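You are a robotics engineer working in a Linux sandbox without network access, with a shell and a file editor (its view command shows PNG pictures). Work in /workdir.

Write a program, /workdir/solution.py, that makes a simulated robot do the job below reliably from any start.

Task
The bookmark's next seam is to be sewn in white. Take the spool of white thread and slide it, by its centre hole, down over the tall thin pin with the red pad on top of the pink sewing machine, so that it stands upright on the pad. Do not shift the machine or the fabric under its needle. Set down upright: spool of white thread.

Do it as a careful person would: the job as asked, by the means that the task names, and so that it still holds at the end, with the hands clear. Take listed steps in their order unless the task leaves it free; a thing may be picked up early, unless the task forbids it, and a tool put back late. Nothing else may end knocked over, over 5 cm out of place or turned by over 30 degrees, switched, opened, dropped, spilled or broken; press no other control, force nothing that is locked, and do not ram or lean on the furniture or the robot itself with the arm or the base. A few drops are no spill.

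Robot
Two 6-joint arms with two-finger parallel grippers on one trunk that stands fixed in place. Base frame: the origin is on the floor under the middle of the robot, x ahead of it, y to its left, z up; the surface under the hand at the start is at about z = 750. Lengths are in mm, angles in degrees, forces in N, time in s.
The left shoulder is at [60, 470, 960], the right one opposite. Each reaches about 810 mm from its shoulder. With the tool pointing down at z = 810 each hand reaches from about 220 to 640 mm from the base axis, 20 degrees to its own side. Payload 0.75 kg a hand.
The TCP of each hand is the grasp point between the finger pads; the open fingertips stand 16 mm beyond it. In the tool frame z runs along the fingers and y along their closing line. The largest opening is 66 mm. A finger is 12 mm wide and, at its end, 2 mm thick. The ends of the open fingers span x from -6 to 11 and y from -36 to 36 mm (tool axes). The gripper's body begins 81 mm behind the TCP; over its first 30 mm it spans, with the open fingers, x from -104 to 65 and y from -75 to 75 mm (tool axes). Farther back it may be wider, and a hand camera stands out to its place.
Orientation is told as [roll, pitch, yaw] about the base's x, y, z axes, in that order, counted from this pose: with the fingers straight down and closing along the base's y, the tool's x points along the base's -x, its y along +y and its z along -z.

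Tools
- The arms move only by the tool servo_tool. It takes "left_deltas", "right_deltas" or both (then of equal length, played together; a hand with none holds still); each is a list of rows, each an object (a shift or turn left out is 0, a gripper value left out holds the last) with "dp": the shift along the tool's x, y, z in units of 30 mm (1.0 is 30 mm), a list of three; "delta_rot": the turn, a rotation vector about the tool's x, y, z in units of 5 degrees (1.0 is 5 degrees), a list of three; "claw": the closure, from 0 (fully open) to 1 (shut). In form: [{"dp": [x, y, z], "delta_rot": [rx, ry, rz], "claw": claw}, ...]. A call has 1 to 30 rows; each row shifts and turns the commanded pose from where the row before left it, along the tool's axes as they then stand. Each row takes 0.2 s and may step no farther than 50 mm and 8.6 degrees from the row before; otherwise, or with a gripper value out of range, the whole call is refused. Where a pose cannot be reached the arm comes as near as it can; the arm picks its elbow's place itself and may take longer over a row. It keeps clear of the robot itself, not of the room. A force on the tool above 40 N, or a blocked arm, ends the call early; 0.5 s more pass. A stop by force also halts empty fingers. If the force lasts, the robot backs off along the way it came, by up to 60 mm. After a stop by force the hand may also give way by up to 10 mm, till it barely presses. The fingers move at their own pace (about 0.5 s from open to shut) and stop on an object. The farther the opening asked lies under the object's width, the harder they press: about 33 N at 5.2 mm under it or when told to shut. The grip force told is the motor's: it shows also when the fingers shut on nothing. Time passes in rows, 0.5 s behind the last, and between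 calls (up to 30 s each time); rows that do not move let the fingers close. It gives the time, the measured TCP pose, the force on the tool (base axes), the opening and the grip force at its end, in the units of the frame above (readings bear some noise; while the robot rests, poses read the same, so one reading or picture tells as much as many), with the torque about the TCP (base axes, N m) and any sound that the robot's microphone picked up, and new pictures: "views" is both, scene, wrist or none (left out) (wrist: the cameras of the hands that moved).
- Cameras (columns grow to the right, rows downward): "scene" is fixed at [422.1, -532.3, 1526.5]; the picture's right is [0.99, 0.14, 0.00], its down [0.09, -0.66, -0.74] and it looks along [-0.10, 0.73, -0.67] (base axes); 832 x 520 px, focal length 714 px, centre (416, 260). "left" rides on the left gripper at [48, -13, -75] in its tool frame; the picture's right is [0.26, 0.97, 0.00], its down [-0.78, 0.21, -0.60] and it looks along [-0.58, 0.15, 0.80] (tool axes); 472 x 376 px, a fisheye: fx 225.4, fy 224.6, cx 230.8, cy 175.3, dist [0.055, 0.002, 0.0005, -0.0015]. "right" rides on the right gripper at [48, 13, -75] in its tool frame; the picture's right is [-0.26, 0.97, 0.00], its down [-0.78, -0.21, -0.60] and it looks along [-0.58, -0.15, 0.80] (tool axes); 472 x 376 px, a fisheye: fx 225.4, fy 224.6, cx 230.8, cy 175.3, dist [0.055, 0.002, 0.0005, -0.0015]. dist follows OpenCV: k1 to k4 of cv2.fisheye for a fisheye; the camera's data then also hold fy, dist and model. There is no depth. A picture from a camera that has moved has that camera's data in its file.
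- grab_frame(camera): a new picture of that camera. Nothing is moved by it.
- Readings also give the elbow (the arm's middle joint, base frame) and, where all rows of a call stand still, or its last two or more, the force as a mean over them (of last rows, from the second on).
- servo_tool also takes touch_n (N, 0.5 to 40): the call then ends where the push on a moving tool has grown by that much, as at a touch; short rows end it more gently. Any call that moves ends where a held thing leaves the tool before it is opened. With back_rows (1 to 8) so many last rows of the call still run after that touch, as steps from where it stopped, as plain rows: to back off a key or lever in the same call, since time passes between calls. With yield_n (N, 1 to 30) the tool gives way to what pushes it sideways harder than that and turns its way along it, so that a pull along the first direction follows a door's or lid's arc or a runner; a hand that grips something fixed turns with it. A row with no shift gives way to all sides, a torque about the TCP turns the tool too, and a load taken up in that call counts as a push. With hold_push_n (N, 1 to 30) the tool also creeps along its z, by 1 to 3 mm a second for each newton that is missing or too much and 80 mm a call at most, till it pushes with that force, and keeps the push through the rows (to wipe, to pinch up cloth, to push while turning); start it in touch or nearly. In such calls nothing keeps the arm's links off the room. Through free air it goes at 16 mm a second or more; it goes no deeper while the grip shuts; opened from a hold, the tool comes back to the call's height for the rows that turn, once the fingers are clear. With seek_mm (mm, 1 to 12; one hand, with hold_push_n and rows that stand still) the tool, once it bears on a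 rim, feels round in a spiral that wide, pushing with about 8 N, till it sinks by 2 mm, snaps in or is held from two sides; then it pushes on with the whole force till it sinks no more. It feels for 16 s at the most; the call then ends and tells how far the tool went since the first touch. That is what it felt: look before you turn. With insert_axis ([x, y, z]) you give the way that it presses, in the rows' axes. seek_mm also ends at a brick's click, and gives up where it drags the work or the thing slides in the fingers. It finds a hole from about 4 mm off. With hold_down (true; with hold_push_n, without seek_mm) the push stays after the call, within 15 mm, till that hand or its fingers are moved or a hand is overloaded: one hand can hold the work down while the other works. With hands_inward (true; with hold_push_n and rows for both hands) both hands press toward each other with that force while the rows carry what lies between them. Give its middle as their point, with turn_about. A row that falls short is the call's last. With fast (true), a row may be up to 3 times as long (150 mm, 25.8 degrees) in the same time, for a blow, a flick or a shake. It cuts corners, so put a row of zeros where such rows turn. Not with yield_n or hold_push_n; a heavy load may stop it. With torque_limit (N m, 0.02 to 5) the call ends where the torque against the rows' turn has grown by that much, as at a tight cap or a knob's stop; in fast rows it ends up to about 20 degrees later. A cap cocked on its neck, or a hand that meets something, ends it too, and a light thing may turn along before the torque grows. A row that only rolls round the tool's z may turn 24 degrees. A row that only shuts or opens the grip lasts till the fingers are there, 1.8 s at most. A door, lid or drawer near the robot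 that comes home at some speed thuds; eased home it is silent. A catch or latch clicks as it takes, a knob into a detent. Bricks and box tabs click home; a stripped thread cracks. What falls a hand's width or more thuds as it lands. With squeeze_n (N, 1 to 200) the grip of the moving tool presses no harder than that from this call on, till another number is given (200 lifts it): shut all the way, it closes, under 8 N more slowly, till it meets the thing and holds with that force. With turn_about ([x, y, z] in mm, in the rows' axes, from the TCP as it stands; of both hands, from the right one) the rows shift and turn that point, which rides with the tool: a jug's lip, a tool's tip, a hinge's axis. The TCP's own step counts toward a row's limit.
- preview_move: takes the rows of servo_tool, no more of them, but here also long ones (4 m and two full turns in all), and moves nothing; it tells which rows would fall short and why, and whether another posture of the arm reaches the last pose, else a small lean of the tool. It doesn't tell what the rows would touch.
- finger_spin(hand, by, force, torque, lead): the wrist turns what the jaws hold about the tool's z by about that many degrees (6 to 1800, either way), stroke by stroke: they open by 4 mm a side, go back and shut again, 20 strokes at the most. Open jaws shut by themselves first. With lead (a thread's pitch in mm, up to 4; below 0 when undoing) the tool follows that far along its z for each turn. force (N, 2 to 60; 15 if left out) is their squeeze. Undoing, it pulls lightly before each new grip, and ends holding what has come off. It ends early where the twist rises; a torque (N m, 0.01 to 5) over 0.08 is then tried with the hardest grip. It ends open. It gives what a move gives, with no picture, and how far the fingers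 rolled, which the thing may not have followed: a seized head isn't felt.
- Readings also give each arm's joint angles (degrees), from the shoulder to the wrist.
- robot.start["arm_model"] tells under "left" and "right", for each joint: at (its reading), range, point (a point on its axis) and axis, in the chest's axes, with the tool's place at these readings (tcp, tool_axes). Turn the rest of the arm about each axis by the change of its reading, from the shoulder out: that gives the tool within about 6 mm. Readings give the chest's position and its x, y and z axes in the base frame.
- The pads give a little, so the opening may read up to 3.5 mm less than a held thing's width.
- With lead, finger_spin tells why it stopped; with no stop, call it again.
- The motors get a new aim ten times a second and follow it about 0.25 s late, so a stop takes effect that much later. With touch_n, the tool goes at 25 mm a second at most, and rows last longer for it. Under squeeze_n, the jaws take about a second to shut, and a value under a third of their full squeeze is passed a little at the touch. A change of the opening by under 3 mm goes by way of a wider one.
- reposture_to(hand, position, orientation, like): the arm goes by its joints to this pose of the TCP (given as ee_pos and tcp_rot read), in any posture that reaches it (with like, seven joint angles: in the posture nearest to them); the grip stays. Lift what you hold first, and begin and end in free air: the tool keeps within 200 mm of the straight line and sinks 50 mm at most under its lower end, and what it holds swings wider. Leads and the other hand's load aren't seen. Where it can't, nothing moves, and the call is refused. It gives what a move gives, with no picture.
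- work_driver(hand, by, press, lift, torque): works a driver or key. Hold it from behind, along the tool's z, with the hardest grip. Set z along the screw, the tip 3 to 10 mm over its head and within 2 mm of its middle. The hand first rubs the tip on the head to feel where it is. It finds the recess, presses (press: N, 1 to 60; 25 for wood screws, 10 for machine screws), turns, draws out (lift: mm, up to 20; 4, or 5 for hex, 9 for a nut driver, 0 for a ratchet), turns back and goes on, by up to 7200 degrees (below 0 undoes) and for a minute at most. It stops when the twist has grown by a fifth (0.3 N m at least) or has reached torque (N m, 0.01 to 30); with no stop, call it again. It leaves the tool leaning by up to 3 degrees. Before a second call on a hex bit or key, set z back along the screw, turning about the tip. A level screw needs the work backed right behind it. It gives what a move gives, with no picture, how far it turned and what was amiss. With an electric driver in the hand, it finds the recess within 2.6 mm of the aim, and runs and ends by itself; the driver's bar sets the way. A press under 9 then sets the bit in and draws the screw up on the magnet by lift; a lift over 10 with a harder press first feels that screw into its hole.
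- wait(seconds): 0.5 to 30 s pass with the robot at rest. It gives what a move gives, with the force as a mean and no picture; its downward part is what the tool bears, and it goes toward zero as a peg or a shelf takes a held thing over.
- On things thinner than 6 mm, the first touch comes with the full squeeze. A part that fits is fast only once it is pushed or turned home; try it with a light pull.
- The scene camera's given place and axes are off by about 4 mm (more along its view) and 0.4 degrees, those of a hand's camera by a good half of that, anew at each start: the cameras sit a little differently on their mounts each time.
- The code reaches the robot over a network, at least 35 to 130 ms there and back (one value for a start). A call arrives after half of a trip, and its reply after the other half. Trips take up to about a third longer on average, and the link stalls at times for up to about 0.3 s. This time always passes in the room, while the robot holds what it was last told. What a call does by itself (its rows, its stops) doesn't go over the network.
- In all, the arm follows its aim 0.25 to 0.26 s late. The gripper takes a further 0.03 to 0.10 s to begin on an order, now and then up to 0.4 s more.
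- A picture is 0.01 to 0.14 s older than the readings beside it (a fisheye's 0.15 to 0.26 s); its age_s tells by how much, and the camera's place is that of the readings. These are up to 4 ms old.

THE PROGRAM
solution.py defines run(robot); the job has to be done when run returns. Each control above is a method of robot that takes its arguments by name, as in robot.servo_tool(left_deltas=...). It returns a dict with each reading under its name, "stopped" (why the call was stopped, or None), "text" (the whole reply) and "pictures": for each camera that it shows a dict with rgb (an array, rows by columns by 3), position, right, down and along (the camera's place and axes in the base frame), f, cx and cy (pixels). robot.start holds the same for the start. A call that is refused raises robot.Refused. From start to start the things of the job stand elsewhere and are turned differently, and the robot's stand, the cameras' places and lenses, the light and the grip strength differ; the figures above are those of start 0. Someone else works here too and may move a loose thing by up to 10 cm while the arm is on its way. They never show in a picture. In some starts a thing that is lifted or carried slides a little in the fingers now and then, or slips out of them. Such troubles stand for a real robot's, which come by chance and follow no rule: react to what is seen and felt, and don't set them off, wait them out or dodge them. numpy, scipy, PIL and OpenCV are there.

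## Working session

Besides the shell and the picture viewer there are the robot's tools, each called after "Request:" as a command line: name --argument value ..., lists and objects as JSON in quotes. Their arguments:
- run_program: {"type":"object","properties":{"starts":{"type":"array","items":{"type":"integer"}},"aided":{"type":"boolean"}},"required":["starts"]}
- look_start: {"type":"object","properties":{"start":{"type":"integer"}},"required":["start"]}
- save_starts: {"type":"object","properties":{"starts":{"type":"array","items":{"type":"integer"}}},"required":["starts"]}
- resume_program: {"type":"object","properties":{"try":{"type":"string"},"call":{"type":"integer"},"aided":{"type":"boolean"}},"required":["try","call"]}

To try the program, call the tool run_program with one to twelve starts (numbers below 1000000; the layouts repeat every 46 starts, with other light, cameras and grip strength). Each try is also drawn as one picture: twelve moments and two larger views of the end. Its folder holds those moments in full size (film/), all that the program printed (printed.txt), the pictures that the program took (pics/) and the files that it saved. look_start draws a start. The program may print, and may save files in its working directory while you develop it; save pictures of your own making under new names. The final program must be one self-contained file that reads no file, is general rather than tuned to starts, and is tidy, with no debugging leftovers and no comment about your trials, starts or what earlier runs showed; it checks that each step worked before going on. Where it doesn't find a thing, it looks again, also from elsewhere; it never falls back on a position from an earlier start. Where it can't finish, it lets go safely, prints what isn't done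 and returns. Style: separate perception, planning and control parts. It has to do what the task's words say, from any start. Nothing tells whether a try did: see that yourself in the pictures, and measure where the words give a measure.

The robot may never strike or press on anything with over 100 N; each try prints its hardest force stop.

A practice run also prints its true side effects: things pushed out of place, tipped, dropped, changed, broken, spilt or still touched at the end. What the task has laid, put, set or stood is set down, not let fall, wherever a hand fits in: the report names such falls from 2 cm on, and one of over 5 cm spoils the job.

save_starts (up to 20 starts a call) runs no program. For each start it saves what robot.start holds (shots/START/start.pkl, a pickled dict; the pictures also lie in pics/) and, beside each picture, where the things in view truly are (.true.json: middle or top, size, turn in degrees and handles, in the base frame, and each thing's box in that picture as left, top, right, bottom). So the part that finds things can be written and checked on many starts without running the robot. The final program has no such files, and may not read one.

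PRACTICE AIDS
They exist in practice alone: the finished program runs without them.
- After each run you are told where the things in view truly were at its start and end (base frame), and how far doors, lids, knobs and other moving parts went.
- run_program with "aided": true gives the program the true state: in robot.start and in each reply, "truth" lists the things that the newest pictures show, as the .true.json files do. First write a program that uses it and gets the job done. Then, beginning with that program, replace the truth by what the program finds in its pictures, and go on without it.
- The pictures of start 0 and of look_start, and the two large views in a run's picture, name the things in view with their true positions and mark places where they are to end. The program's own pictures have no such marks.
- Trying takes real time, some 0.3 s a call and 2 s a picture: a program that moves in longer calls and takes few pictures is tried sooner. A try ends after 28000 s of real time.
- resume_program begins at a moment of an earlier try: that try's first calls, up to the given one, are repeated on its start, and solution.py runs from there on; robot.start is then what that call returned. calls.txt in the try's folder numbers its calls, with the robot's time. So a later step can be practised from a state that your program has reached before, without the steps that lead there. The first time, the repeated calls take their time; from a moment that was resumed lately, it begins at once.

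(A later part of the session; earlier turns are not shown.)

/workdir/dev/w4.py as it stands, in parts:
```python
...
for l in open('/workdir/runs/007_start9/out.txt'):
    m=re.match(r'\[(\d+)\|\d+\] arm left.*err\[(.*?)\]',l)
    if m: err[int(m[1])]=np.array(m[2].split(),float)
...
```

Request:
run_program --starts '[9,13,17,3]' --aided true

```text
start 9: the program ran to its end; ended at 161 s after 173 calls; force stops 0; side effects: none; picture: runs/009_start9/film.png
truly, at the start (base frame, mm): spool of white thread middle [317.0, -69.0, 771.0], turned 102.0 degrees; spool pin top [522.0, 60.0, 969.0], turned -90.0 degrees; thread tension knob middle [466.0, 100.0, 924.0], turned to 135.0 degrees (shut 0.0, open 270.0); spindle cap middle [467.0, 51.0, 925.0], turned -90.0 degrees; top thread bobbin middle [475.0, 51.0, 924.0], turned -90.0 degrees; sewing light button middle [485.0, 8.0, 930.0], slid to -0.0 (shut 0.0, open 2.0); bobbin winder spindle middle [522.0, 18.0, 974.0], turned to -0.0 degrees (shut 0.0, open 360.0); handwheel middle [516.0, -43.0, 908.0], turned to -0.0 degrees (shut 0.0, open 360.0); start and stop button middle [471.0, 0.0, 854.0], slid to -0.0 (shut 0.0, open 2.0); sewing machine middle [514.0, 79.0, 879.0], turned -90.0 degrees; bobbin cover middle [484.0, 130.0, 802.0], slid to 0.0 (shut 0.0, open 34.0); lint brush middle [441.0, -116.0, 754.0], turned -82.0 degrees; presser foot lever middle [558.0, 127.0, 859.0], turned to -0.0 degrees (shut 0.0, open 75.0); presser foot middle [525.0, 129.0, 820.0], slid to 0.5 (shut 0.0, open 7.0); dotted fabric piece middle [511.0, 164.0, 802.0], its own corners [[467.0, 205.0, 795.0], [467.0, 123.0, 804.0], [555.0, 123.0, 804.0], [554.0, 204.0, 790.0]], 96% lying open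; floral fabric piece middle [512.0, 165.0, 800.0], its own corners [[468.0, 204.0, 788.0], [468.0, 124.0, 803.0], [556.0, 124.0, 803.0], [556.0, 205.0, 789.0]], 98% lying open
truly, at the end (base frame, mm): spool of white thread middle [521.0, 61.0, 990.0], turned 121.0 degrees; spool pin top [522.0, 60.0, 969.0], turned -90.0 degrees; bobbin winder spindle middle [522.0, 18.0, 974.0], turned to 0.0 degrees (shut 0.0, open 360.0); top thread bobbin middle [475.0, 51.0, 924.0], turned -90.0 degrees; thread take-up lever middle [488.0, 117.0, 941.0], turned to 0.6 degrees (shut 0.0, open 60.0); spindle cap middle [467.0, 51.0, 925.0], turned -90.0 degrees; sewing light button middle [485.0, 8.0, 930.0], slid to -0.0 (shut 0.0, open 2.0); thread tension knob middle [466.0, 100.0, 924.0], turned to 135.0 degrees (shut 0.0, open 270.0); speed switch middle [478.0, -1.0, 905.0], slid to 0.0 (shut 0.0, open 10.0); handwheel middle [516.0, -43.0, 908.0], turned to 0.0 degrees (shut 0.0, open 360.0); presser foot lever middle [558.0, 128.0, 859.0], turned to -0.0 degrees (shut 0.0, open 75.0); sewing machine middle [514.0, 79.0, 879.0], turned -90.0 degrees; start and stop button middle [471.0, 0.0, 854.0], slid to -0.0 (shut 0.0, open 2.0); presser foot middle [525.0, 129.0, 820.0], slid to 0.5 (shut 0.0, open 7.0); bobbin cover middle [484.0, 130.0, 802.0], slid to 0.0 (shut 0.0, open 34.0); lower bobbin middle [498.0, 135.0, 794.0], turned -90.0 degrees
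truly, parts that move: thread tension knob turns from 0 (shut) to 270 (open) degrees: 135 at the start, 135 to 135 on the way, 135 at the end; sewing light button slides from 0 (shut) to 2 (open) mm: -0 at the start, -0 to -0 on the way, -0 at the end; bobbin winder spindle turns from 0 (shut) to 360 (open) degrees: -0 at the start, -0 to -0 on the way, 0 at the end; handwheel turns from 0 (shut) to 360 (open) degrees: -0 at the start, -0 to -0 on the way, 0 at the end; start and stop button slides from 0 (shut) to 2 (open) mm: -0 at the start, -0 to -0 on the way, -0 at the end; bobbin cover slides from 0 (shut) to 34 (open) mm: 0 at the start, 0 to 0 on the way, 0 at the end; presser foot lever turns from 0 (shut) to 75 (open) degrees: -0 at the start, -0 to -0 on the way, -0 at the end; presser foot slides from 0 (shut) to 7 (open) mm: 0.5 at the start, 0.5 to 0.6 on the way, 0.5 at the end

start 13: the program ran to its end; ended at 171 s after 182 calls; force stops 0; side effects: none; picture: runs/009_start13/film.png
truly, at the start (base frame, mm): spool of white thread middle [383.0, -39.0, 771.0], turned 172.0 degrees; spool pin top [522.0, 110.0, 969.0], turned -90.0 degrees; thread tension knob middle [466.0, 150.0, 924.0], turned to 135.0 degrees (shut 0.0, open 270.0); spindle cap middle [467.0, 101.0, 925.0], turned -90.0 degrees; top thread bobbin middle [475.0, 101.0, 924.0], turned -90.0 degrees; bobbin winder spindle middle [522.0, 68.0, 974.0], turned to -0.0 degrees (shut 0.0, open 360.0); sewing light button middle [485.0, 58.0, 930.0], slid to -0.0 (shut 0.0, open 2.0); start and stop button middle [471.0, 50.0, 854.0], slid to -0.0 (shut 0.0, open 2.0); handwheel middle [516.0, 7.0, 908.0], turned to -0.0 degrees (shut 0.0, open 360.0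); sewing machine middle [514.0, 129.0, 879.0], turned -90.0 degrees; bobbin cover middle [485.0, 180.0, 802.0], slid to 0.0 (shut 0.0, open 34.0); presser foot lever middle [558.0, 177.0, 859.0], turned to -0.0 degrees (shut 0.0, open 75.0); presser foot middle [525.0, 179.0, 820.0], slid to 0.5 (shut 0.0, open 7.0); dotted fabric piece middle [511.0, 214.0, 802.0], its own corners [[467.0, 255.0, 795.0], [467.0, 173.0, 804.0], [555.0, 173.0, 804.0], [555.0, 254.0, 790.0]], 96% lying open; floral fabric piece middle [512.0, 215.0, 800.0], its own corners [[468.0, 254.0, 788.0], [468.0, 174.0, 803.0], [556.0, 174.0, 803.0], [556.0, 254.0, 789.0]], 98% lying open; lint brush middle [441.0, -66.0, 754.0], turned -82.0 degrees
truly, at the end (base frame, mm): spool of white thread middle [523.0, 110.0, 990.0], turned -172.0 degrees; spool pin top [524.0, 110.0, 969.0], turned -91.0 degrees; bobbin winder spindle middle [523.0, 68.0, 974.0], turned to -0.0 degrees (shut 0.0, open 360.0); top thread bobbin middle [477.0, 102.0, 924.0], turned -91.0 degrees; thread take-up lever middle [491.0, 168.0, 942.0], turned to -0.0 degrees (shut 0.0, open 60.0); spindle cap middle [468.0, 102.0, 925.0], turned -91.0 degrees; sewing light button middle [485.0, 59.0, 930.0], slid to -0.0 (shut 0.0, open 2.0); thread tension knob middle [469.0, 151.0, 924.0], turned to 135.0 degrees (shut 0.0, open 270.0); speed switch middle [479.0, 50.0, 905.0], slid to 0.0 (shut 0.0, open 10.0); handwheel middle [515.0, 8.0, 908.0], turned to -0.0 degrees (shut 0.0, open 360.0); presser foot lever middle [561.0, 177.0, 859.0], turned to -0.0 degrees (shut 0.0, open 75.0); sewing machine middle [516.0, 129.0, 879.0], turned -91.0 degrees; start and stop button middle [472.0, 51.0, 854.0], slid to -0.0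 (shut 0.0, open 2.0); presser foot middle [528.0, 179.0, 820.0], slid to 0.5 (shut 0.0, open 7.0); bobbin cover middle [487.0, 181.0, 802.0], slid to 0.0 (shut 0.0, open 34.0); lower bobbin middle [501.0, 185.0, 794.0], turned -91.0 degrees
truly, parts that move: thread tension knob turns from 0 (shut) to 270 (open) degrees: 135 at the start, 135 to 135 on the way, 135 at the end; bobbin winder spindle turns from 0 (shut) to 360 (open) degrees: -0 at the start, -0 to -0 on the way, -0 at the end; sewing light button slides from 0 (shut) to 2 (open) mm: -0 at the start, -0 to -0 on the way, -0 at the end; start and stop button slides from 0 (shut) to 2 (open) mm: -0 at the start, -0 to -0 on the way, -0 at the end; handwheel turns from 0 (shut) to 360 (open) degrees: -0 at the start, -0 to -0 on the way, -0 at the end; bobbin cover slides from 0 (shut) to 34 (open) mm: 0 at the start, 0 to 0 on the way, 0 at the end; presser foot lever turns from 0 (shut) to 75 (open) degrees: -0 at the start, -0 to -0 on the way, -0 at the end; presser foot slides from 0 (shut) to 7 (open) mm: 0.5 at the start, 0.5 to 0.5 on the way, 0.5 at the end

start 17: the program ran to its end; ended at 183 s after 178 calls; force stops 0; side effects: none; picture: runs/009_start17/film.png
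truly, at the start (base frame, mm): spool of white thread middle [367.0, -30.0, 771.0], turned -59.0 degrees; spool pin top [522.0, 60.0, 969.0], turned -90.0 degrees; thread tension knob middle [466.0, 100.0, 924.0], turned to 135.0 degrees (shut 0.0, open 270.0); spindle cap middle [467.0, 51.0, 925.0], turned -90.0 degrees; top thread bobbin middle [475.0, 51.0, 924.0], turned -90.0 degrees; sewing light button middle [485.0, 8.0, 930.0], slid to -0.0 (shut 0.0, open 2.0); bobbin winder spindle middle [522.0, 18.0, 974.0], turned to -0.0 degrees (shut 0.0, open 360.0); handwheel middle [516.0, -43.0, 908.0], turned to -0.0 degrees (shut 0.0, open 360.0); start and stop button middle [471.0, 0.0, 854.0], slid to -0.0 (shut 0.0, open 2.0); sewing machine middle [514.0, 79.0, 879.0], turned -90.0 degrees; lint brush middle [441.0, -116.0, 754.0], turned -82.0 degrees; bobbin cover middle [484.0, 130.0, 802.0], slid to 0.0 (shut 0.0, open 34.0); presser foot lever middle [558.0, 127.0, 859.0], turned to -0.0 degrees (shut 0.0, open 75.0); presser foot middle [525.0, 129.0, 820.0], slid to 0.5 (shut 0.0, open 7.0); dotted fabric piece middle [511.0, 164.0, 802.0], its own corners [[467.0, 205.0, 795.0], [467.0, 123.0, 804.0], [555.0, 123.0, 804.0], [554.0, 204.0, 790.0]], 96% lying open; floral fabric piece middle [512.0, 165.0, 800.0], its own corners [[468.0, 204.0, 788.0], [468.0, 124.0, 803.0], [556.0, 124.0, 803.0], [556.0, 205.0, 789.0]], 98% lying open
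truly, at the end (base frame, mm): spool of white thread middle [523.0, 60.0, 990.0], turned -32.0 degrees; spool pin top [523.0, 60.0, 969.0], turned -90.0 degrees; bobbin winder spindle middle [522.0, 18.0, 974.0], turned to -0.0 degrees (shut 0.0, open 360.0); top thread bobbin middle [476.0, 51.0, 924.0], turned -90.0 degrees; thread take-up lever middle [489.0, 118.0, 941.0], turned to 0.6 degrees (shut 0.0, open 60.0); spindle cap middle [467.0, 51.0, 925.0], turned -90.0 degrees; sewing light button middle [485.0, 8.0, 930.0], slid to -0.0 (shut 0.0, open 2.0); thread tension knob middle [467.0, 100.0, 924.0], turned to 135.0 degrees (shut 0.0, open 270.0); speed switch middle [479.0, -1.0, 905.0], slid to 0.0 (shut 0.0, open 10.0); handwheel middle [516.0, -43.0, 908.0], turned to -0.0 degrees (shut 0.0, open 360.0); sewing machine middle [515.0, 79.0, 879.0], turned -90.0 degrees; presser foot lever middle [559.0, 127.0, 859.0], turned to -0.0 degrees (shut 0.0, open 75.0); start and stop button middle [472.0, 0.0, 854.0], slid to -0.0 (shut 0.0, open 2.0); presser foot middle [527.0, 129.0, 820.0], slid to 0.5 (shut 0.0, open 7.0); bobbin cover middle [486.0, 130.0, 802.0], slid to 0.0 (shut 0.0, open 34.0); lower bobbin middle [499.0, 135.0, 794.0], turned -90.0 degrees
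truly, parts that move: thread tension knob turns from 0 (shut) to 270 (open) degrees: 135 at the start, 135 to 135 on the way, 135 at the end; sewing light button slides from 0 (shut) to 2 (open) mm: -0 at the start, -0 to -0 on the way, -0 at the end; bobbin winder spindle turns from 0 (shut) to 360 (open) degrees: -0 at the start, -0 to -0 on the way, -0 at the end; handwheel turns from 0 (shut) to 360 (open) degrees: -0 at the start, -0 to -0 on the way, -0 at the end; start and stop button slides from 0 (shut) to 2 (open) mm: -0 at the start, -0 to -0 on the way, -0 at the end; bobbin cover slides from 0 (shut) to 34 (open) mm: 0 at the start, 0 to 0 on the way, 0 at the end; presser foot lever turns from 0 (shut) to 75 (open) degrees: -0 at the start, -0 to -0 on the way, -0 at the end; presser foot slides from 0 (shut) to 7 (open) mm: 0.5 at the start, 0.5 to 0.6 on the way, 0.5 at the end

start 3: the program ran to its end; ended at 158 s after 170 calls; force stops 0; side effects: sewing machine is still touched; picture: runs/009_start3/film.png
truly, at the start (base frame, mm): spool of white thread middle [438.0, -116.0, 771.0], turned 120.0 degrees; spool pin top [572.0, 60.0, 969.0], turned -90.0 degrees; spindle cap middle [517.0, 51.0, 925.0], turned -90.0 degrees; thread tension knob middle [516.0, 100.0, 924.0], turned to 135.0 degrees (shut 0.0, open 270.0); top thread bobbin middle [525.0, 51.0, 924.0], turned -90.0 degrees; sewing light button middle [535.0, 8.0, 930.0], slid to -0.0 (shut 0.0, open 2.0); bobbin winder spindle middle [572.0, 18.0, 974.0], turned to -0.0 degrees (shut 0.0, open 360.0); speed switch middle [528.0, -1.0, 905.0], slid to 0.0 (shut 0.0, open 10.0); start and stop button middle [521.0, 0.0, 854.0], slid to -0.0 (shut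 0.0, open 2.0); handwheel middle [566.0, -43.0, 908.0], turned to -0.0 degrees (shut 0.0, open 360.0); sewing machine middle [564.0, 79.0, 879.0], turned -90.0 degrees; bobbin cover middle [535.0, 130.0, 802.0], slid to 0.0 (shut 0.0, open 34.0); presser foot middle [575.0, 129.0, 820.0], slid to 0.5 (shut 0.0, open 7.0); lint brush middle [491.0, -116.0, 754.0], turned -82.0 degrees; dotted fabric piece middle [561.0, 164.0, 802.0], its own corners [[517.0, 205.0, 795.0], [517.0, 123.0, 804.0], [605.0, 123.0, 804.0], [605.0, 204.0, 790.0]], 96% lying open
truly, at the end (base frame, mm): spool of white thread middle [571.0, 60.0, 990.0], turned 132.0 degrees; spool pin top [572.0, 60.0, 969.0], turned -90.0 degrees; bobbin winder spindle middle [572.0, 18.0, 974.0], turned to -0.0 degrees (shut 0.0, open 360.0); top thread bobbin middle [525.0, 51.0, 924.0], turned -90.0 degrees; thread take-up lever middle [538.0, 117.0, 942.0], turned to -0.1 degrees (shut 0.0, open 60.0); spindle cap middle [517.0, 51.0, 925.0], turned -90.0 degrees; sewing light button middle [535.0, 8.0, 930.0], slid to -0.0 (shut 0.0, open 2.0); thread tension knob middle [516.0, 100.0, 924.0], turned to 135.0 degrees (shut 0.0, open 270.0); speed switch middle [529.0, -1.0, 905.0], slid to 0.0 (shut 0.0, open 10.0); handwheel middle [566.0, -43.0, 908.0], turned to -0.0 degrees (shut 0.0, open 360.0); sewing machine middle [564.0, 79.0, 879.0], turned -90.0 degrees; needle bar middle [570.0, 129.0, 854.0], slid to -0.1 (shut 0.0, open 15.0); start and stop button middle [521.0, 0.0, 854.0], slid to -0.0 (shut 0.0, open 2.0); presser foot middle [575.0, 129.0, 820.0], slid to 0.5 (shut 0.0, open 7.0); bobbin cover middle [535.0, 129.0, 802.0], slid to 0.0 (shut 0.0, open 34.0); lower bobbin middle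 [548.0, 134.0, 794.0], turned -90.0 degrees
truly, parts that move: thread tension knob turns from 0 (shut) to 270 (open) degrees: 135 at the start, 135 to 135 on the way, 135 at the end; sewing light button slides from 0 (shut) to 2 (open) mm: -0 at the start, -0 to -0 on the way, -0 at the end; bobbin winder spindle turns from 0 (shut) to 360 (open) degrees: -0 at the start, -0 to -0 on the way, -0 at the end; speed switch slides from 0 (shut) to 10 (open) mm: 0 at the start, 0 to 0 on the way, 0 at the end; start and stop button slides from 0 (shut) to 2 (open) mm: -0 at the start, -0 to -0 on the way, -0 at the end; handwheel turns from 0 (shut) to 360 (open) degrees: -0 at the start, -0 to -0 on the way, -0 at the end; bobbin cover slides from 0 (shut) to 34 (open) mm: 0 at the start, 0 to 0 on the way, 0 at the end; presser foot slides from 0 (shut) to 7 (open) mm: 0.5 at the start, 0.5 to 0.6 on the way, 0.5 at the end
```

```bash
cd /workdir; for s in 9 13 17 3; do echo == $s; grep 'fused\|TOUCH\|SLID\|MACHINE\|failed\|real' runs/009_start$s/out.txt | sed 's/ sd\[[^]]*\]//' | cut -c1-130; done
```

```text
== 9
MACHINE ([514.0, 79.0, 879.0], -90.0, 0)
[20|34] fused [-32.12  34.21  30.3 ] lean[ 0.85 -0.9 ] TRUE ([489.0, 96.0, 1056.0], 1)
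[24|38] fused [-2.79 -0.77 14.5 ] lean[0.65 1.53] TRUE ([518.0, 60.0, 1043.0], 2)
[34|46] fused [-0.59  0.03  3.23] lean[1.56 0.51] TRUE ([521.0, 61.0, 1031.0], 1)
TOUCH d=[0 0] off [ 0.26  0.   -7.36] push 0.8
[48|58] fused [-0.06 -0.17 -7.66] lean[ 2.69 -0.23] TRUE ([522.0, 60.0, 1020.0], 1)
[52|62] fused [ 1.04 -0.95 16.25] lean[2.5  0.15] TRUE ([522.0, 60.0, 1045.0], 2)
[64|72] fused [0.51 2.26 6.12] lean[ 1.46 -1.17] TRUE ([522.0, 62.0, 1034.0], 1)
TOUCH d=[1.2 1.2] off [ 0.79  0.79 -6.28] push -0.2
[87|93] fused [ 0.85  0.63 -6.37] lean[ 1.86 -1.27] TRUE ([523.0, 60.0, 1022.0], 1)
[91|97] fused [ 3.54  2.54 16.26] lean[ 1.39 -1.38] TRUE ([525.0, 62.0, 1045.0], 1)
[100|104] fused [-2.15  1.52  5.15] lean[ 1.98 -1.31] TRUE ([520.0, 61.0, 1033.0], 1)
TOUCH d=[-1.2  1.2] off [-0.82  1.26 -8.33] push -0.8
[115|117] fused [ 0.23  0.65 -7.67] lean[ 1.94 -1.63] TRUE ([522.0, 60.0, 1020.0], 2)
[119|121] fused [ 0.44 -0.01 17.61] lean[ 2.39 -1.29] TRUE ([522.0, 60.0, 1046.0], 2)
[131|132] fused [0.49 1.73 3.6 ] lean[ 0.87 -1.41] TRUE ([522.0, 61.0, 1032.0], 1)
TOUCH d=[0 0] off [-1.19  1.   -6.99] push -2.1
[142|140] fused [-0.05  0.69 -7.38] lean[ 1.28 -2.06] TRUE ([521.0, 60.0, 1020.0], 2)
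MACHINE ([513.0, 79.0, 879.0], -90.0, 0)
MACHINE ([514.0, 79.0, 879.0], -90.0, 0)
[149|145] fused [ -0.39   0.14 -16.78] lean[ 2.03 -3.41] TRUE ([521.0, 60.0, 1011.0], 2)
MACHINE ([513.0, 79.0, 879.0], -90.0, 0)
MACHINE ([514.0, 79.0, 879.0], -90.0, 0)
[156|150] fused [ -0.11   0.41 -30.08] lean[ 1.56 -3.32] TRUE ([521.0, 60.0, 999.0], 3)
look failed
look failed
look failed
real 209s cpu 21s
== 13
MACHINE ([514.0, 129.0, 879.0], -90.0, 0)
[21|35] fused [-32.63  29.74  34.7 ] lean[0.15 0.33] TRUE ([488.0, 142.0, 1060.0], 1)
[25|39] fused [-2.05  2.41 15.  ] lean[ 1.22 -0.08] TRUE ([519.0, 113.0, 1042.0], 1)
[32|44] fused [-0.45 -0.35  6.54] lean[ 1.94 -0.54] TRUE ([521.0, 110.0, 1034.0], 1)
TOUCH d=[0 0] off [-0.25 -0.31 -6.81] push -1.0
[50|60] fused [-0.12 -0.79 -7.41] lean[ 3.01 -1.28] TRUE ([522.0, 110.0, 1020.0], 2)
[54|64] fused [ 1.3   0.17 14.89] lean[ 3.03 -0.92] TRUE ([524.0, 110.0, 1044.0], 2)
[71|79] fused [1.09 2.08 3.76] lean[ 2.03 -1.62] TRUE ([523.0, 112.0, 1031.0], 1)
MACHINE ([515.0, 129.0, 879.0], -90.0, 0)
TOUCH d=[1.2 1.2] off [ 1.39  0.53 -8.11] push -0.7
[95|101] fused [ 1.44 -0.21 -9.42] lean[ 1.81 -1.69] TRUE ([524.0, 110.0, 1019.0], 2)
MACHINE ([514.0, 129.0, 879.0], -90.0, 0)
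[99|105] fused [ 3.26 -0.56 17.02] lean[ 1.4  -1.48] TRUE ([525.0, 109.0, 1045.0], 2)
[109|114] fused [-1.45  1.31  6.66] lean[ 2.28 -2.23] TRUE ([521.0, 111.0, 1034.0], 2)
MACHINE ([513.0, 129.0, 879.0], -90.0, 0)
TOUCH d=[-1.2  1.2] off [-1.43  0.86 -7.6 ] push -2.2
[124|127] fused [-0.33  0.24 -7.24] lean[ 3.15 -3.33] TRUE ([521.0, 110.0, 1020.0], 3)
MACHINE ([514.0, 129.0, 879.0], -90.0, 0)
[128|131] fused [-0.65 -0.59 16.02] lean[ 2.34 -2.48] TRUE ([521.0, 109.0, 1045.0], 3)
[138|139] fused [-0.33  0.71  6.36] lean[ 1.79 -2.61] TRUE ([521.0, 110.0, 1033.0], 2)
TOUCH d=[0 0] off [-0.24 -0.09 -6.11] push -0.7
[152|151] fused [-0.48 -0.16 -7.25] lean[ 1.77 -3.12] TRUE ([522.0, 109.0, 1021.0], 3)
[159|156] fused [ -0.66   0.06 -20.59] lean[ 3.05 -4.96] TRUE ([522.0, 109.0, 1008.0], 4)
[166|161] fused [ -0.38   0.39 -28.31] lean[ 2.9  -4.55] TRUE ([523.0, 109.0, 1000.0], 4)
MACHINE ([515.0, 129.0, 879.0], -90.0, 0)
look failed
MACHINE ([516.0, 129.0, 879.0], -91.0, 0)
MACHINE ([516.0, 129.0, 880.0], -91.0, 0)
look failed
MACHINE ([516.0, 129.0, 879.0], -91.0, 0)
look failed
real 228s cpu 20s
== 17
MACHINE ([514.0, 79.0, 879.0], -90.0, 0)
[29|55] fused [-29.02  30.82  15.43] lean[3.27 3.34] TRUE ([494.0, 91.0, 1044.0], 5)
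[33|58] fused [-0.48  0.64 17.66] lean[0.97 0.79] TRUE ([522.0, 60.0, 1046.0], 0)
[42|66] fused [-0.17 -0.24  4.31] lean[ 2.26 -1.16] TRUE ([522.0, 59.0, 1032.0], 2)
TOUCH d=[0 0] off [ 0.12  0.05 -6.37] push -1.4
[53|75] fused [ 0.53 -0.34 -7.02] lean[ 3.47 -1.89] TRUE ([523.0, 59.0, 1021.0], 3)
[57|79] fused [ 0.89  0.23 16.98] lean[ 2.83 -1.79] TRUE ([524.0, 59.0, 1045.0], 3)
[67|88] fused [1.02 2.15 3.87] lean[ 1.96 -1.57] TRUE ([523.0, 61.0, 1033.0], 1)
TOUCH d=[1.2 1.2] off [ 0.89  1.04 -6.03] push 1.1
[89|108] fused [ 0.62  0.85 -5.97] lean[ 3.11 -2.42] TRUE ([523.0, 60.0, 1023.0], 2)
[93|113] fused [ 4.3   4.84 19.07] lean[ 1.4  -1.62] TRUE ([527.0, 63.0, 1047.0], 2)
[105|124] fused [-0.9   1.68  4.39] lean[ 2.44 -1.65] TRUE ([521.0, 61.0, 1032.0], 2)
TOUCH d=[-1.2  1.2] off [-1.18  1.02 -6.5 ] push 1.1
[123|140] fused [-0.69  0.51 -6.94] lean[ 2.62 -2.23] TRUE ([521.0, 60.0, 1021.0], 3)
[127|144] fused [ 0.76  2.3  17.75] lean[ 2.19 -2.  ] TRUE ([523.0, 61.0, 1046.0], 3)
[137|153] fused [-0.08  0.68  6.25] lean[ 1.26 -1.46] TRUE ([522.0, 60.0, 1034.0], 1)
TOUCH d=[0 0] off [-0.91  0.91 -7.03] push -1.1
[148|163] fused [-0.8   0.69 -7.91] lean[ 2.42 -2.49] TRUE ([522.0, 60.0, 1020.0], 3)
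[155|168] fused [ -1.25   0.53 -22.03] lean[ 3.63 -4.38] TRUE ([522.0, 59.0, 1007.0], 4)
MACHINE ([515.0, 79.0, 879.0], -90.0, 0)
[162|173] fused [ -0.58   0.57 -25.06] lean[ 3.38 -4.31] TRUE ([523.0, 59.0, 1003.0], 5)
look failed
look failed
look failed
real 227s cpu 24s
== 3
MACHINE ([564.0, 79.0, 879.0], -90.0, 0)
[21|35] fused [-35.68  35.17  33.95] lean[0.36 0.82] TRUE ([536.0, 95.0, 1061.0], 1)
[25|39] fused [-3.83  0.04 13.95] lean[1.53 1.37] TRUE ([568.0, 60.0, 1042.0], 1)
[33|45] fused [0.27 0.12 6.64] lean[ 2.43 -0.13] TRUE ([573.0, 60.0, 1034.0], 1)
TOUCH d=[0 0] off [ 0.18 -0.37 -6.53] push -2.5
[45|55] fused [-0.23 -0.31 -6.78] lean[ 3.23 -0.93] TRUE ([573.0, 59.0, 1021.0], 2)
[49|60] fused [-0.48 -1.4  19.36] lean[ 3.51 -0.98] TRUE ([573.0, 58.0, 1047.0], 2)
[59|68] fused [2.18 2.14 3.29] lean[ 0.68 -0.19] TRUE ([574.0, 62.0, 1032.0], 1)
TOUCH d=[1.2 1.2] off [ 0.42  1.34 -6.9 ] push -3.5
[75|82] fused [ 0.43  0.83 -6.44] lean[ 1.66 -1.02] TRUE ([573.0, 60.0, 1021.0], 1)
[79|86] fused [ 2.43  3.53 18.4 ] lean[0.13 0.72] TRUE ([574.0, 63.0, 1047.0], 0)
[88|93] fused [-0.93  1.14  5.82] lean[ 2.83 -2.31] TRUE ([572.0, 60.0, 1034.0], 2)
MACHINE ([563.0, 79.0, 879.0], -90.0, 0)
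TOUCH d=[-1.2  1.2] off [-2.45  1.43 -8.61] push -1.3
[106|109] fused [-1.18  1.09 -9.29] lean[ 4.2  -3.83] TRUE ([571.0, 59.0, 1019.0], 4)
MACHINE ([564.0, 79.0, 879.0], -90.0, 0)
[110|113] fused [-3.86  0.95 16.92] lean[ 3.21 -2.43] TRUE ([569.0, 59.0, 1045.0], 4)
[118|120] fused [0.48 0.96 7.1 ] lean[ 1.59 -1.7 ] TRUE ([573.0, 60.0, 1035.0], 1)
TOUCH d=[0 0] off [-0.2   1.02 -9.16] push -1.6
[140|139] fused [-0.37  0.44 -9.55] lean[ 1.98 -3.14] TRUE ([573.0, 60.0, 1019.0], 3)
[147|144] fused [  0.59  -0.06 -18.84] lean[ 1.5 -3.3] TRUE ([573.0, 59.0, 1008.0], 4)
[154|149] fused [ -0.36   0.39 -30.47] lean[ 2.41 -3.22] TRUE ([573.0, 60.0, 998.0], 4)
MACHINE ([565.0, 79.0, 879.0], -90.0, 0)
MACHINE ([564.0, 79.0, 879.0], -90.0, 0)
MACHINE ([565.0, 79.0, 879.0], -90.0, 0)
MACHINE ([564.0, 79.0, 879.0], -90.0, 0)
look failed
MACHINE ([565.0, 79.0, 879.0], -90.0, 0)
MACHINE ([564.0, 79.0, 879.0], -90.0, 0)
look failed
look failed
real 222s cpu 22s
```

```bash
cd /workdir; awk '/^\[128\|/{f=1} f' runs/009_start13/out.txt | grep -v '  watch\|  scene\|  hand' | sed 's/ sd\[[^]]*\]//; s/ arm left//' | awk '/^      off/{printf " %s",$0;next}{printf "\n%s",$0}' | sed 's/  */ /g' | cut -c1-190
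```

```text
[128|131] fused [-0.65 -0.59 16.02] lean[ 2.34 -2.48] TRUE ([521.0, 109.0, 1045.0], 3)
 tip [ 516.77 102.25 1004.78] grip [19.03 -2.67 15.14] axis [-44.01 0.93 -36.67]
[129|133] p[ 518.3 104.2 1047.8] q[-39.5 15.8 85. 5.3 29.3 -3.6] err[-0.42 2.57 -0.18 0.38 0.52 -0.36] F[16.5, -12.8, 2.2] w23.5 
[130|134] p[ 519.2 104.6 1048.4] q[-39.3 15.8 85. 4.9 29.1 -3.2] err[-0.16 0.45 -0.18 -0.02 0.39 0.04] F[1.9, -1.0, 6.7] w23.5 off [ 0.97 1.35 19.22] push -1.5
[131|135] p[ 519. 104.6 1043.3] q[-39.3 16.2 85. 4.8 29.4 -3.2] err[-0.05 0.61 -0.18 -0.12 0.61 0.04] F[-8.6, 7.5, -1.2] w23.5 off [ 0.5 1.55 14.13] push -3.1
[132|136] p[ 519.5 104.7 1041.3] q[-39.3 16.4 85. 5. 29.4 -3.3] err[ 0.05 0.56 -0.18 0.08 0.67 -0.06] F[-0.9, 2.2, 3.7] w23.5 off [ 0.95 1.73 12.13] push -2.6
[133|137] p[ 519.8 103.6 1041.2] q[-39.4 16.5 85.1 5.2 29.1 -3.6] err[ 0.09 0.42 -0.08 0.28 0.37 -0.36] F[2.7, -1.8, 5.8] w23.5 off [ 1.37 0.56 12.03] push -1.2
[134|138] p[ 519. 102.6 1037.2] q[-39.5 16.8 85.1 4.8 29.2 -3. ] err[ 0.08 0.47 -0.08 -0.12 0.19 0.24] F[1.3, -0.5, 3.9] w23.5 off [ 0.38 -0.31 8.04] push -1.7
[135|139] p[ 518.2 102.5 1034.5] q[-39.6 17. 85.1 5. 29.5 -3.3] err[-0.01 0.43 -0.08 0.08 0.28 -0.06] F[-2.1, 3.6, 1.7] w23.5 off [-0.58 -0.27 5.35] push -1.3
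[138|139] fused [-0.33 0.71 6.36] lean[ 1.79 -2.61] TRUE ([521.0, 110.0, 1033.0], 2)
 tip [ 516.52 101.11 1003.03] grip [19.51 -2.82 15.69] axis [-44.16 0.95 -36.49]
[139|141] p[ 518.2 102.1 1032.9] q[-39.6 17.1 85.1 5. 29.5 -3.3] err[ 0.01 0.4 -0.08 0.08 0.42 -0.06] F[-2.8, 3.6, 3.1] w23.5 off [-0.4 0.37 4.77] push -1.0
[140|142] p[ 518.4 102.1 1030.5] q[-39.6 17.3 85.2 5.1 29.5 -3.3] err[ 0.01 0.48 0.02 0.18 0.52 -0.06] F[-4.2, 4.4, 1.5] w23.5 off [-0.26 0.43 2.37] push -1.8
[141|143] p[ 518.5 102.2 1029.4] q[-39.6 17.4 85.2 5.1 29.5 -3.4] err[ 0.02 0.45 0.02 0.18 0.6 -0.16] F[-1.2, 3.0, 4.0] w23.5 off [-0.2 0.56 1.27] push -1.5
[142|144] p[ 518.8 101.8 1029. ] q[-39.6 17.5 85.2 5.1 29.3 -3.4] err[ 0.04 0.42 0.02 0.18 0.5 -0.16] F[-1.1, 1.4, 5.1] w23.5 off [0.14 0.13 0.87] push -1.2
[143|145] p[ 519.3 101.1 1027.9] q[-39.6 17.7 85.2 5.2 29. -3.5] err[ 0.05 0.49 0.02 0.28 0.15 -0.26] F[1.1, 0.8, 5.4] w23.5 off [ 0.67 -0.6 -0.23] push -1.9
[144|146] p[ 519.3 101. 1027. ] q[-39.6 17.8 85.2 5.2 29. -3.5] err[ 0.05 0.59 0.02 0.28 -0.07 -0.26] F[-2.2, 3.1, 2.8] w23.5 off [ 0.64 -0.67 -1.13] push -2.9
[145|147] p[ 518.5 101.9 1025.4] q[-39.6 17.8 85.2 5.2 29.6 -3.5] err[ 0.05 0.59 0.02 0.28 0.29 -0.26] F[-6.6, 6.4, -1.2] w23.5 off [-0.36 0.4 -2.71] push -2.9
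[146|148] p[ 518.5 101.9 1025.4] q[-39.6 17.8 85.2 5.3 29.6 -3.5] err[ 0.05 0.45 0.02 0.38 0.4 -0.26] F[-1.0, 2.0, 2.7] w23.5 off [-0.34 0.43 -2.72] push -1.5
[147|149] p[ 518.8 102. 1023.6] q[-39.7 18. 85.2 5.5 29.6 -3.7] err[-0.04 0.52 0.02 0.58 0.5 -0.46] F[-3.9, 5.2, 1.8] w23.5 off [-0.05 0.57 -4.52] push -2.2
[148|150] p[ 519. 101.9 1022.8] q[-39.7 18. 85.2 5.5 29.5 -3.7] err[-0.02 0.4 0.02 0.58 0.47 -0.46] F[-3.3, 3.6, 2.1] w23.5 off [ 0.11 0.5 -5.31] push -1.0
[149|151] p[ 518.7 101.3 1022. ] q[-39.7 18.1 85.2 5.5 29.5 -3.8] err[ 0.02 0.37 0.02 0.58 0.49 -0.56] F[0.5, 2.2, 5.1] w23.5 off [-0.24 -0.09 -6.11] push -0.7
TOUCH d=[0 0] off [-0.24 -0.09 -6.11] push -0.7
[152|151] fused [-0.48 -0.16 -7.25] lean[ 1.77 -3.12] TRUE ([522.0, 109.0, 1021.0], 3)
 tip [ 516.75 101.16 1004.74] grip [19.09 -2.82 15.31] axis [-44.02 0.93 -36.66]
[153|153] p[ 518.8 100.8 1018.2] q[-39.6 18.5 85.3 4.9 29.4 -2.9] err[ 0.12 0.48 0.12 -0.02 0.33 0.34] F[-4.2, 3.4, 2.9] w23.5 off [ -0.45 -0.54 -11.04] push -1.8
[154|154] p[ 518.8 100.9 1016.4] q[-39.6 18.6 85.3 4.9 29.4 -3. ] err[ 0.11 0.28 0.12 -0.02 0.23 0.24] F[2.6, 0.2, 6.4] w23.5 off [ -0.52 -0.38 -12.83] push 0.2
[155|155] p[ 519.4 100.7 1013. ] q[-39.6 19. 85.3 5.1 29.4 -3.1] err[0.1 0.39 0.12 0.18 0.16 0.14] F[-0.3, 1.7, 5.1] w23.5 off [ 0.01 -0.48 -16.23] push -0.9
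[156|156] p[ 519.2 101.1 1008.4] q[-39.6 19.3 85.3 5.2 29.6 -3.2] err[0.11 0.4 0.12 0.28 0.22 0.04] F[-4.2, 5.7, 0.4] w23.5 off [ -0.39 0.09 -20.8 ] push -1.0
[159|156] fused [ -0.66 0.06 -20.59] lean[ 3.05 -4.96] TRUE ([522.0, 109.0, 1008.0], 4)
 tip [ 517.24 101.25 1004.56] grip [18.98 -2.63 15.39] axis [-44.03 0.82 -36.65]
[160|158] p[ 519.6 101.2 1006.2] q[-39.7 19.6 85.3 5.5 29.6 -3.5] err[ 0.01 0.41 0.12 0.58 0.22 -0.26] F[0.9, 1.9, 6.2] w23.5 off [ -0.3 0.23 -22.79] push -1.1
[161|159] p[ 519.9 101.4 1004.6] q[-39.6 19.7 85.4 5.2 29.6 -3.5] err[ 0.13 0.21 0.22 0.28 0.2 -0.26] F[-3.5, 4.3, 5.5] w23.5 off [ -0.11 0.36 -24.38] push 0.9
[162|160] p[ 519.7 101.5 1002.8] q[-39.6 19.8 85.4 5.1 29.7 -3.2] err[0.15 0.02 0.22 0.18 0.27 0.04] F[-7.6, 6.7, 2.7] w23.5 off [ -0.39 0.58 -26.17] push 2.8
[163|161] p[ 519.9 101.4 1000.9] q[-39.6 20. 85.3 5.1 29.7 -3.2] err[ 0.18 -0.07 0.12 0.18 0.29 0.04] F[-7.7, 7.8, 4.9] w23.5 off [ -0.25 0.53 -28.06] push 3.7
[166|161] fused [ -0.38 0.39 -28.31] lean[ 2.9 -4.55] TRUE ([523.0, 109.0, 1000.0], 4)
 tip [ 517.41 101.52 1005.05] grip [18.85 -2.49 15.19] axis [-43.66 0.8 -37.09]
MACHINE ([515.0, 129.0, 879.0], -90.0, 0)
[167|163] p[520.2 101.3 998.3] q[-39.5 20.3 85.3 5. 29.6 -3.1] err[ 0.3 -0.07 0.12 0.08 0.2 0.14] F[-4.2, 5.0, 5.1] w23.5 off [ -0.16 0.32 -30.9 ] push 3.7
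[168|164] p[520.2 101.2 994. ] q[-39.5 20.7 85.4 4.9 29.6 -3.1] err[ 0.32 0.04 0.22 -0.02 0.18 0.14] F[-3.3, 3.4, 7.5] w23.5 off [ -0.31 0.32 -35.18] push 2.6
[169|165] p[520.1 100.7 990.9] q[-39.5 21. 85.4 4.8 29.6 -2.9] err[ 0.34 0.05 0.22 -0.12 0.19 0.34] F[-4.9, 4.7, 5.7] w23.5 off [ -0.5 -0.1 -38.26] push 2.5
[170|166] p[520.9 101.5 990.7] q[-39.5 21. 85.4 5.3 29.6 -3.8] err[ 0.34 -0.24 0.22 0.38 0.18 -0.56] F[-7.0, 9.3, 4.2] w23.5 off [ 0.27 0.65 -38.46] push 5.4
look failed
MACHINE ([516.0, 129.0, 879.0], -91.0, 0)
[174|167] p[521.6 101.3 990.8] q[-39.5 21.2 85.1 5.4 29.8 -3.7] err[ 0.38 -0.34 -0.08 0.48 0.36 -0.46] F[-13.0, 14.3, 3.5] w23.5 off [ 1.01 0.5 -38.37] push 6.4
MACHINE ([516.0, 129.0, 880.0], -91.0, 0)
[175|168] p[522.2 101. 990.9] q[-39.5 21.2 85.1 5.7 29.5 -3.9] err[ 0.44 -0.63 -0.08 0.78 -0.05 -0.66] F[-2.4, 5.5, 11.3] w23.5 off [ 1.68 0.22 -38.27] push 9.3
look failed
MACHINE ([516.0, 129.0, 879.0], -91.0, 0)
[179|170] p[523. 101.9 990.6] q[-39.5 21.2 85.1 6.1 29.5 -4.4] err[ 0.44 -0.63 -0.08 1.18 -0.05 -1.16] F[5.3, -0.8, 1.5] w39.5 
look failed
real 228s cpu 20s
```

```bash
cd /workdir; awk '/^\[34\|/{exit} 1' runs/009_start17/out.txt | grep -v '  watch\|  scene' | sed 's/ sd\[[^]]*\]//; s/ err\[.*w/ w/' | sed 's/  */ /g' | cut -c1-170; grep -h '    tip' runs/009_start17/out.txt | sed -n '1p;5p;$p'
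```

```text
MACHINE ([514.0, 79.0, 879.0], -90.0, 0)
[1|2] arm left p[ 335.1 368.5 1113.9] q[-20.3 -23.7 105.1 0.1 80.4 -0.3] w65.9 
[2|3] arm right p[ 335.4 -368. 1113.6] q[ 20.5 -23.7 105.2 -0.3 80.1 0.6] w65.9 
[3|3] grasp [365.33 -32.08 752.11] lean[0.18 0.12] grasp=Grasp(hand='left', lean=50.0, azimuth=np.float64(-58.72191208631814), opening=66.0, cost=np.float64(0.00050811058
[4|6] arm left p[ 334.5 369.8 1113. ] q[-20.2 -23.9 105.4 0.1 80.3 -0.3] w65.9 
[5|13] arm left p[319.2 43.3 870.5] q[-58.8 18.3 121.2 -1.1 -9.8 1.1] w65.9 
[6|13] look [359.12 -30.59 751.33] lean[-2.73 -1.09] spool.q=0.94 TRUE ([367.0, -30.0, 771.0], 0)
[7|15] arm left p[330.9 14.1 833.3] q[-59.5 27.8 114.4 -2.7 -12.4 2.3] w65.9 
[8|15] near [356.51 -45.02 757.1 ] lean[1.02 0.21] spool.q=0.24 miss=[ 26.08 -59.03 -50.21] TRUE ([382.0, -85.0, 771.0], 0)
[9|19] arm left p[318.9 34.6 914. ] q[-59.3 13.2 117.8 -5.9 -1.3 5.9] w65.9 
[10|24] arm left p[ 330.7 372.4 1125.2] q[-20.3 -26.1 105.3 0.6 79.8 -0.5] w65.9 
[11|24] grasp [380.33 -87.65 752.68] lean[ 0.09 -0.08] grasp=Grasp(hand='left', lean=50.0, azimuth=np.float64(-60.15023081852967), opening=66.0, cost=np.float64(7.9040279
[12|26] arm left p[ 330.9 372.6 1126.2] q[-20.2 -26.2 105.2 0.6 79.8 -0.5] w65.9 
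[13|32] arm left p[339.5 -20.2 906.9] q[-60.3 22.6 104. -1.4 3.4 1.6] w65.9 
[14|34] arm left p[334.7 -11.7 870.6] q[-60.3 25.6 107.8 0.6 -3.5 -0.4] w65.9 
[15|34] look [374.97 -85.5 751.52] lean[-3. -1.4] spool.q=0.90 TRUE ([382.0, -85.0, 771.0], 0)
[16|36] arm left p[346.3 -38.8 831.5] q[-60.6 34.7 100.2 0.2 -4.4 -0.1] w65.9 
[17|36] near [374.46 -86.63 751.54] lean[-2.9 -1.26] spool.q=0.60 miss=[ 26.84 -48.4 -54. ] TRUE ([382.0, -85.0, 771.0], 0)
[18|38] arm left p[358.5 -63.2 803.5] q[-60.8 42. 92.6 -1.4 -4.3 1.3] w65.9 
[19|38] near [373.85 -86.01 751.81] lean[-2.95 -0.83] spool.q=0.59 miss=[ 14.01 -23.19 -25.73] TRUE ([382.0, -85.0, 771.0], 0)
[20|40] arm left p[371.2 -86.5 777.2] q[-60.8 49.2 84. -1. -2.9 1.1] w65.9 
[21|40] near [374.01 -86.45 751.23] lean[-1.29 -2.5 ] spool.q=0.51 miss=[ 2.22 -1.08 0. ] TRUE ([382.0, -85.0, 771.0], 0)
[22|42] arm left p[371.4 -86.9 777.2] q[-60.8 49.3 83.8 -1. -2.9 1.1] w24.0 
[23|43] arm left p[370.8 -85.5 806.4] q[-60.8 45.2 84.5 -0.8 1.2 -0.2] w24.0 
[24|43] held [368.98 -86.55 781.35] lean[ 2.22 -0.85] spool.q=0.53 slid=[-3.74 -1.34 0.87 0.04 0.03] TRUE ([378.0, -86.0, 801.0], 5)
[25|50] arm left p[ 488.5 91.4 1049.3] q[-41.4 13.1 88.3 -0.3 29.2 -0.7] w24.0 
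[26|55] arm right p[ 458.8 -11.4 1030.7] q[48.9 19.8 83.5 0.8 24.3 -0.7] w65.9 
[29|55] hand [-29.64 31.47 16.26] lean[4.99 2.21] pin.q=0.70 spool.q=0.54
[29|55] fused [-29.02 30.82 15.43] lean[3.27 3.34] TRUE ([494.0, 91.0, 1044.0], 5)
 tip [ 516.05 59.28 1009.12] grip [18.99 -1.54 15.93] axis [-44.7 1.44 -35.81]
[30|58] arm left p[ 515.8 61.3 1051.7] q[-42.8 20.8 76.7 5.3 32.8 -1.9] w24.0 
[33|58] hand [-0.05 0.66 16.7 ] lean[ 3.21 -0.51] pin.q=0.66 spool.q=0.57
[33|58] fused [-0.48 0.64 17.66] lean[0.97 0.79] TRUE ([522.0, 60.0, 1046.0], 0)
 tip [ 516.39 60.02 1008.87] grip [18.85 -2.04 16.57] axis [-45.14 1.54 -35.25]
    tip [ 516.05   59.28 1009.12] grip [18.99 -1.54 15.93] axis [-44.7    1.44 -35.81]
    tip [ 516.19   60.17 1009.07] grip [18.97 -2.21 16.55] axis [-45.39   1.61 -34.93]
    tip [ 517.36   59.74 1009.52] grip [18.38 -2.15 16.61] axis [-44.84   1.78 -35.62]
```

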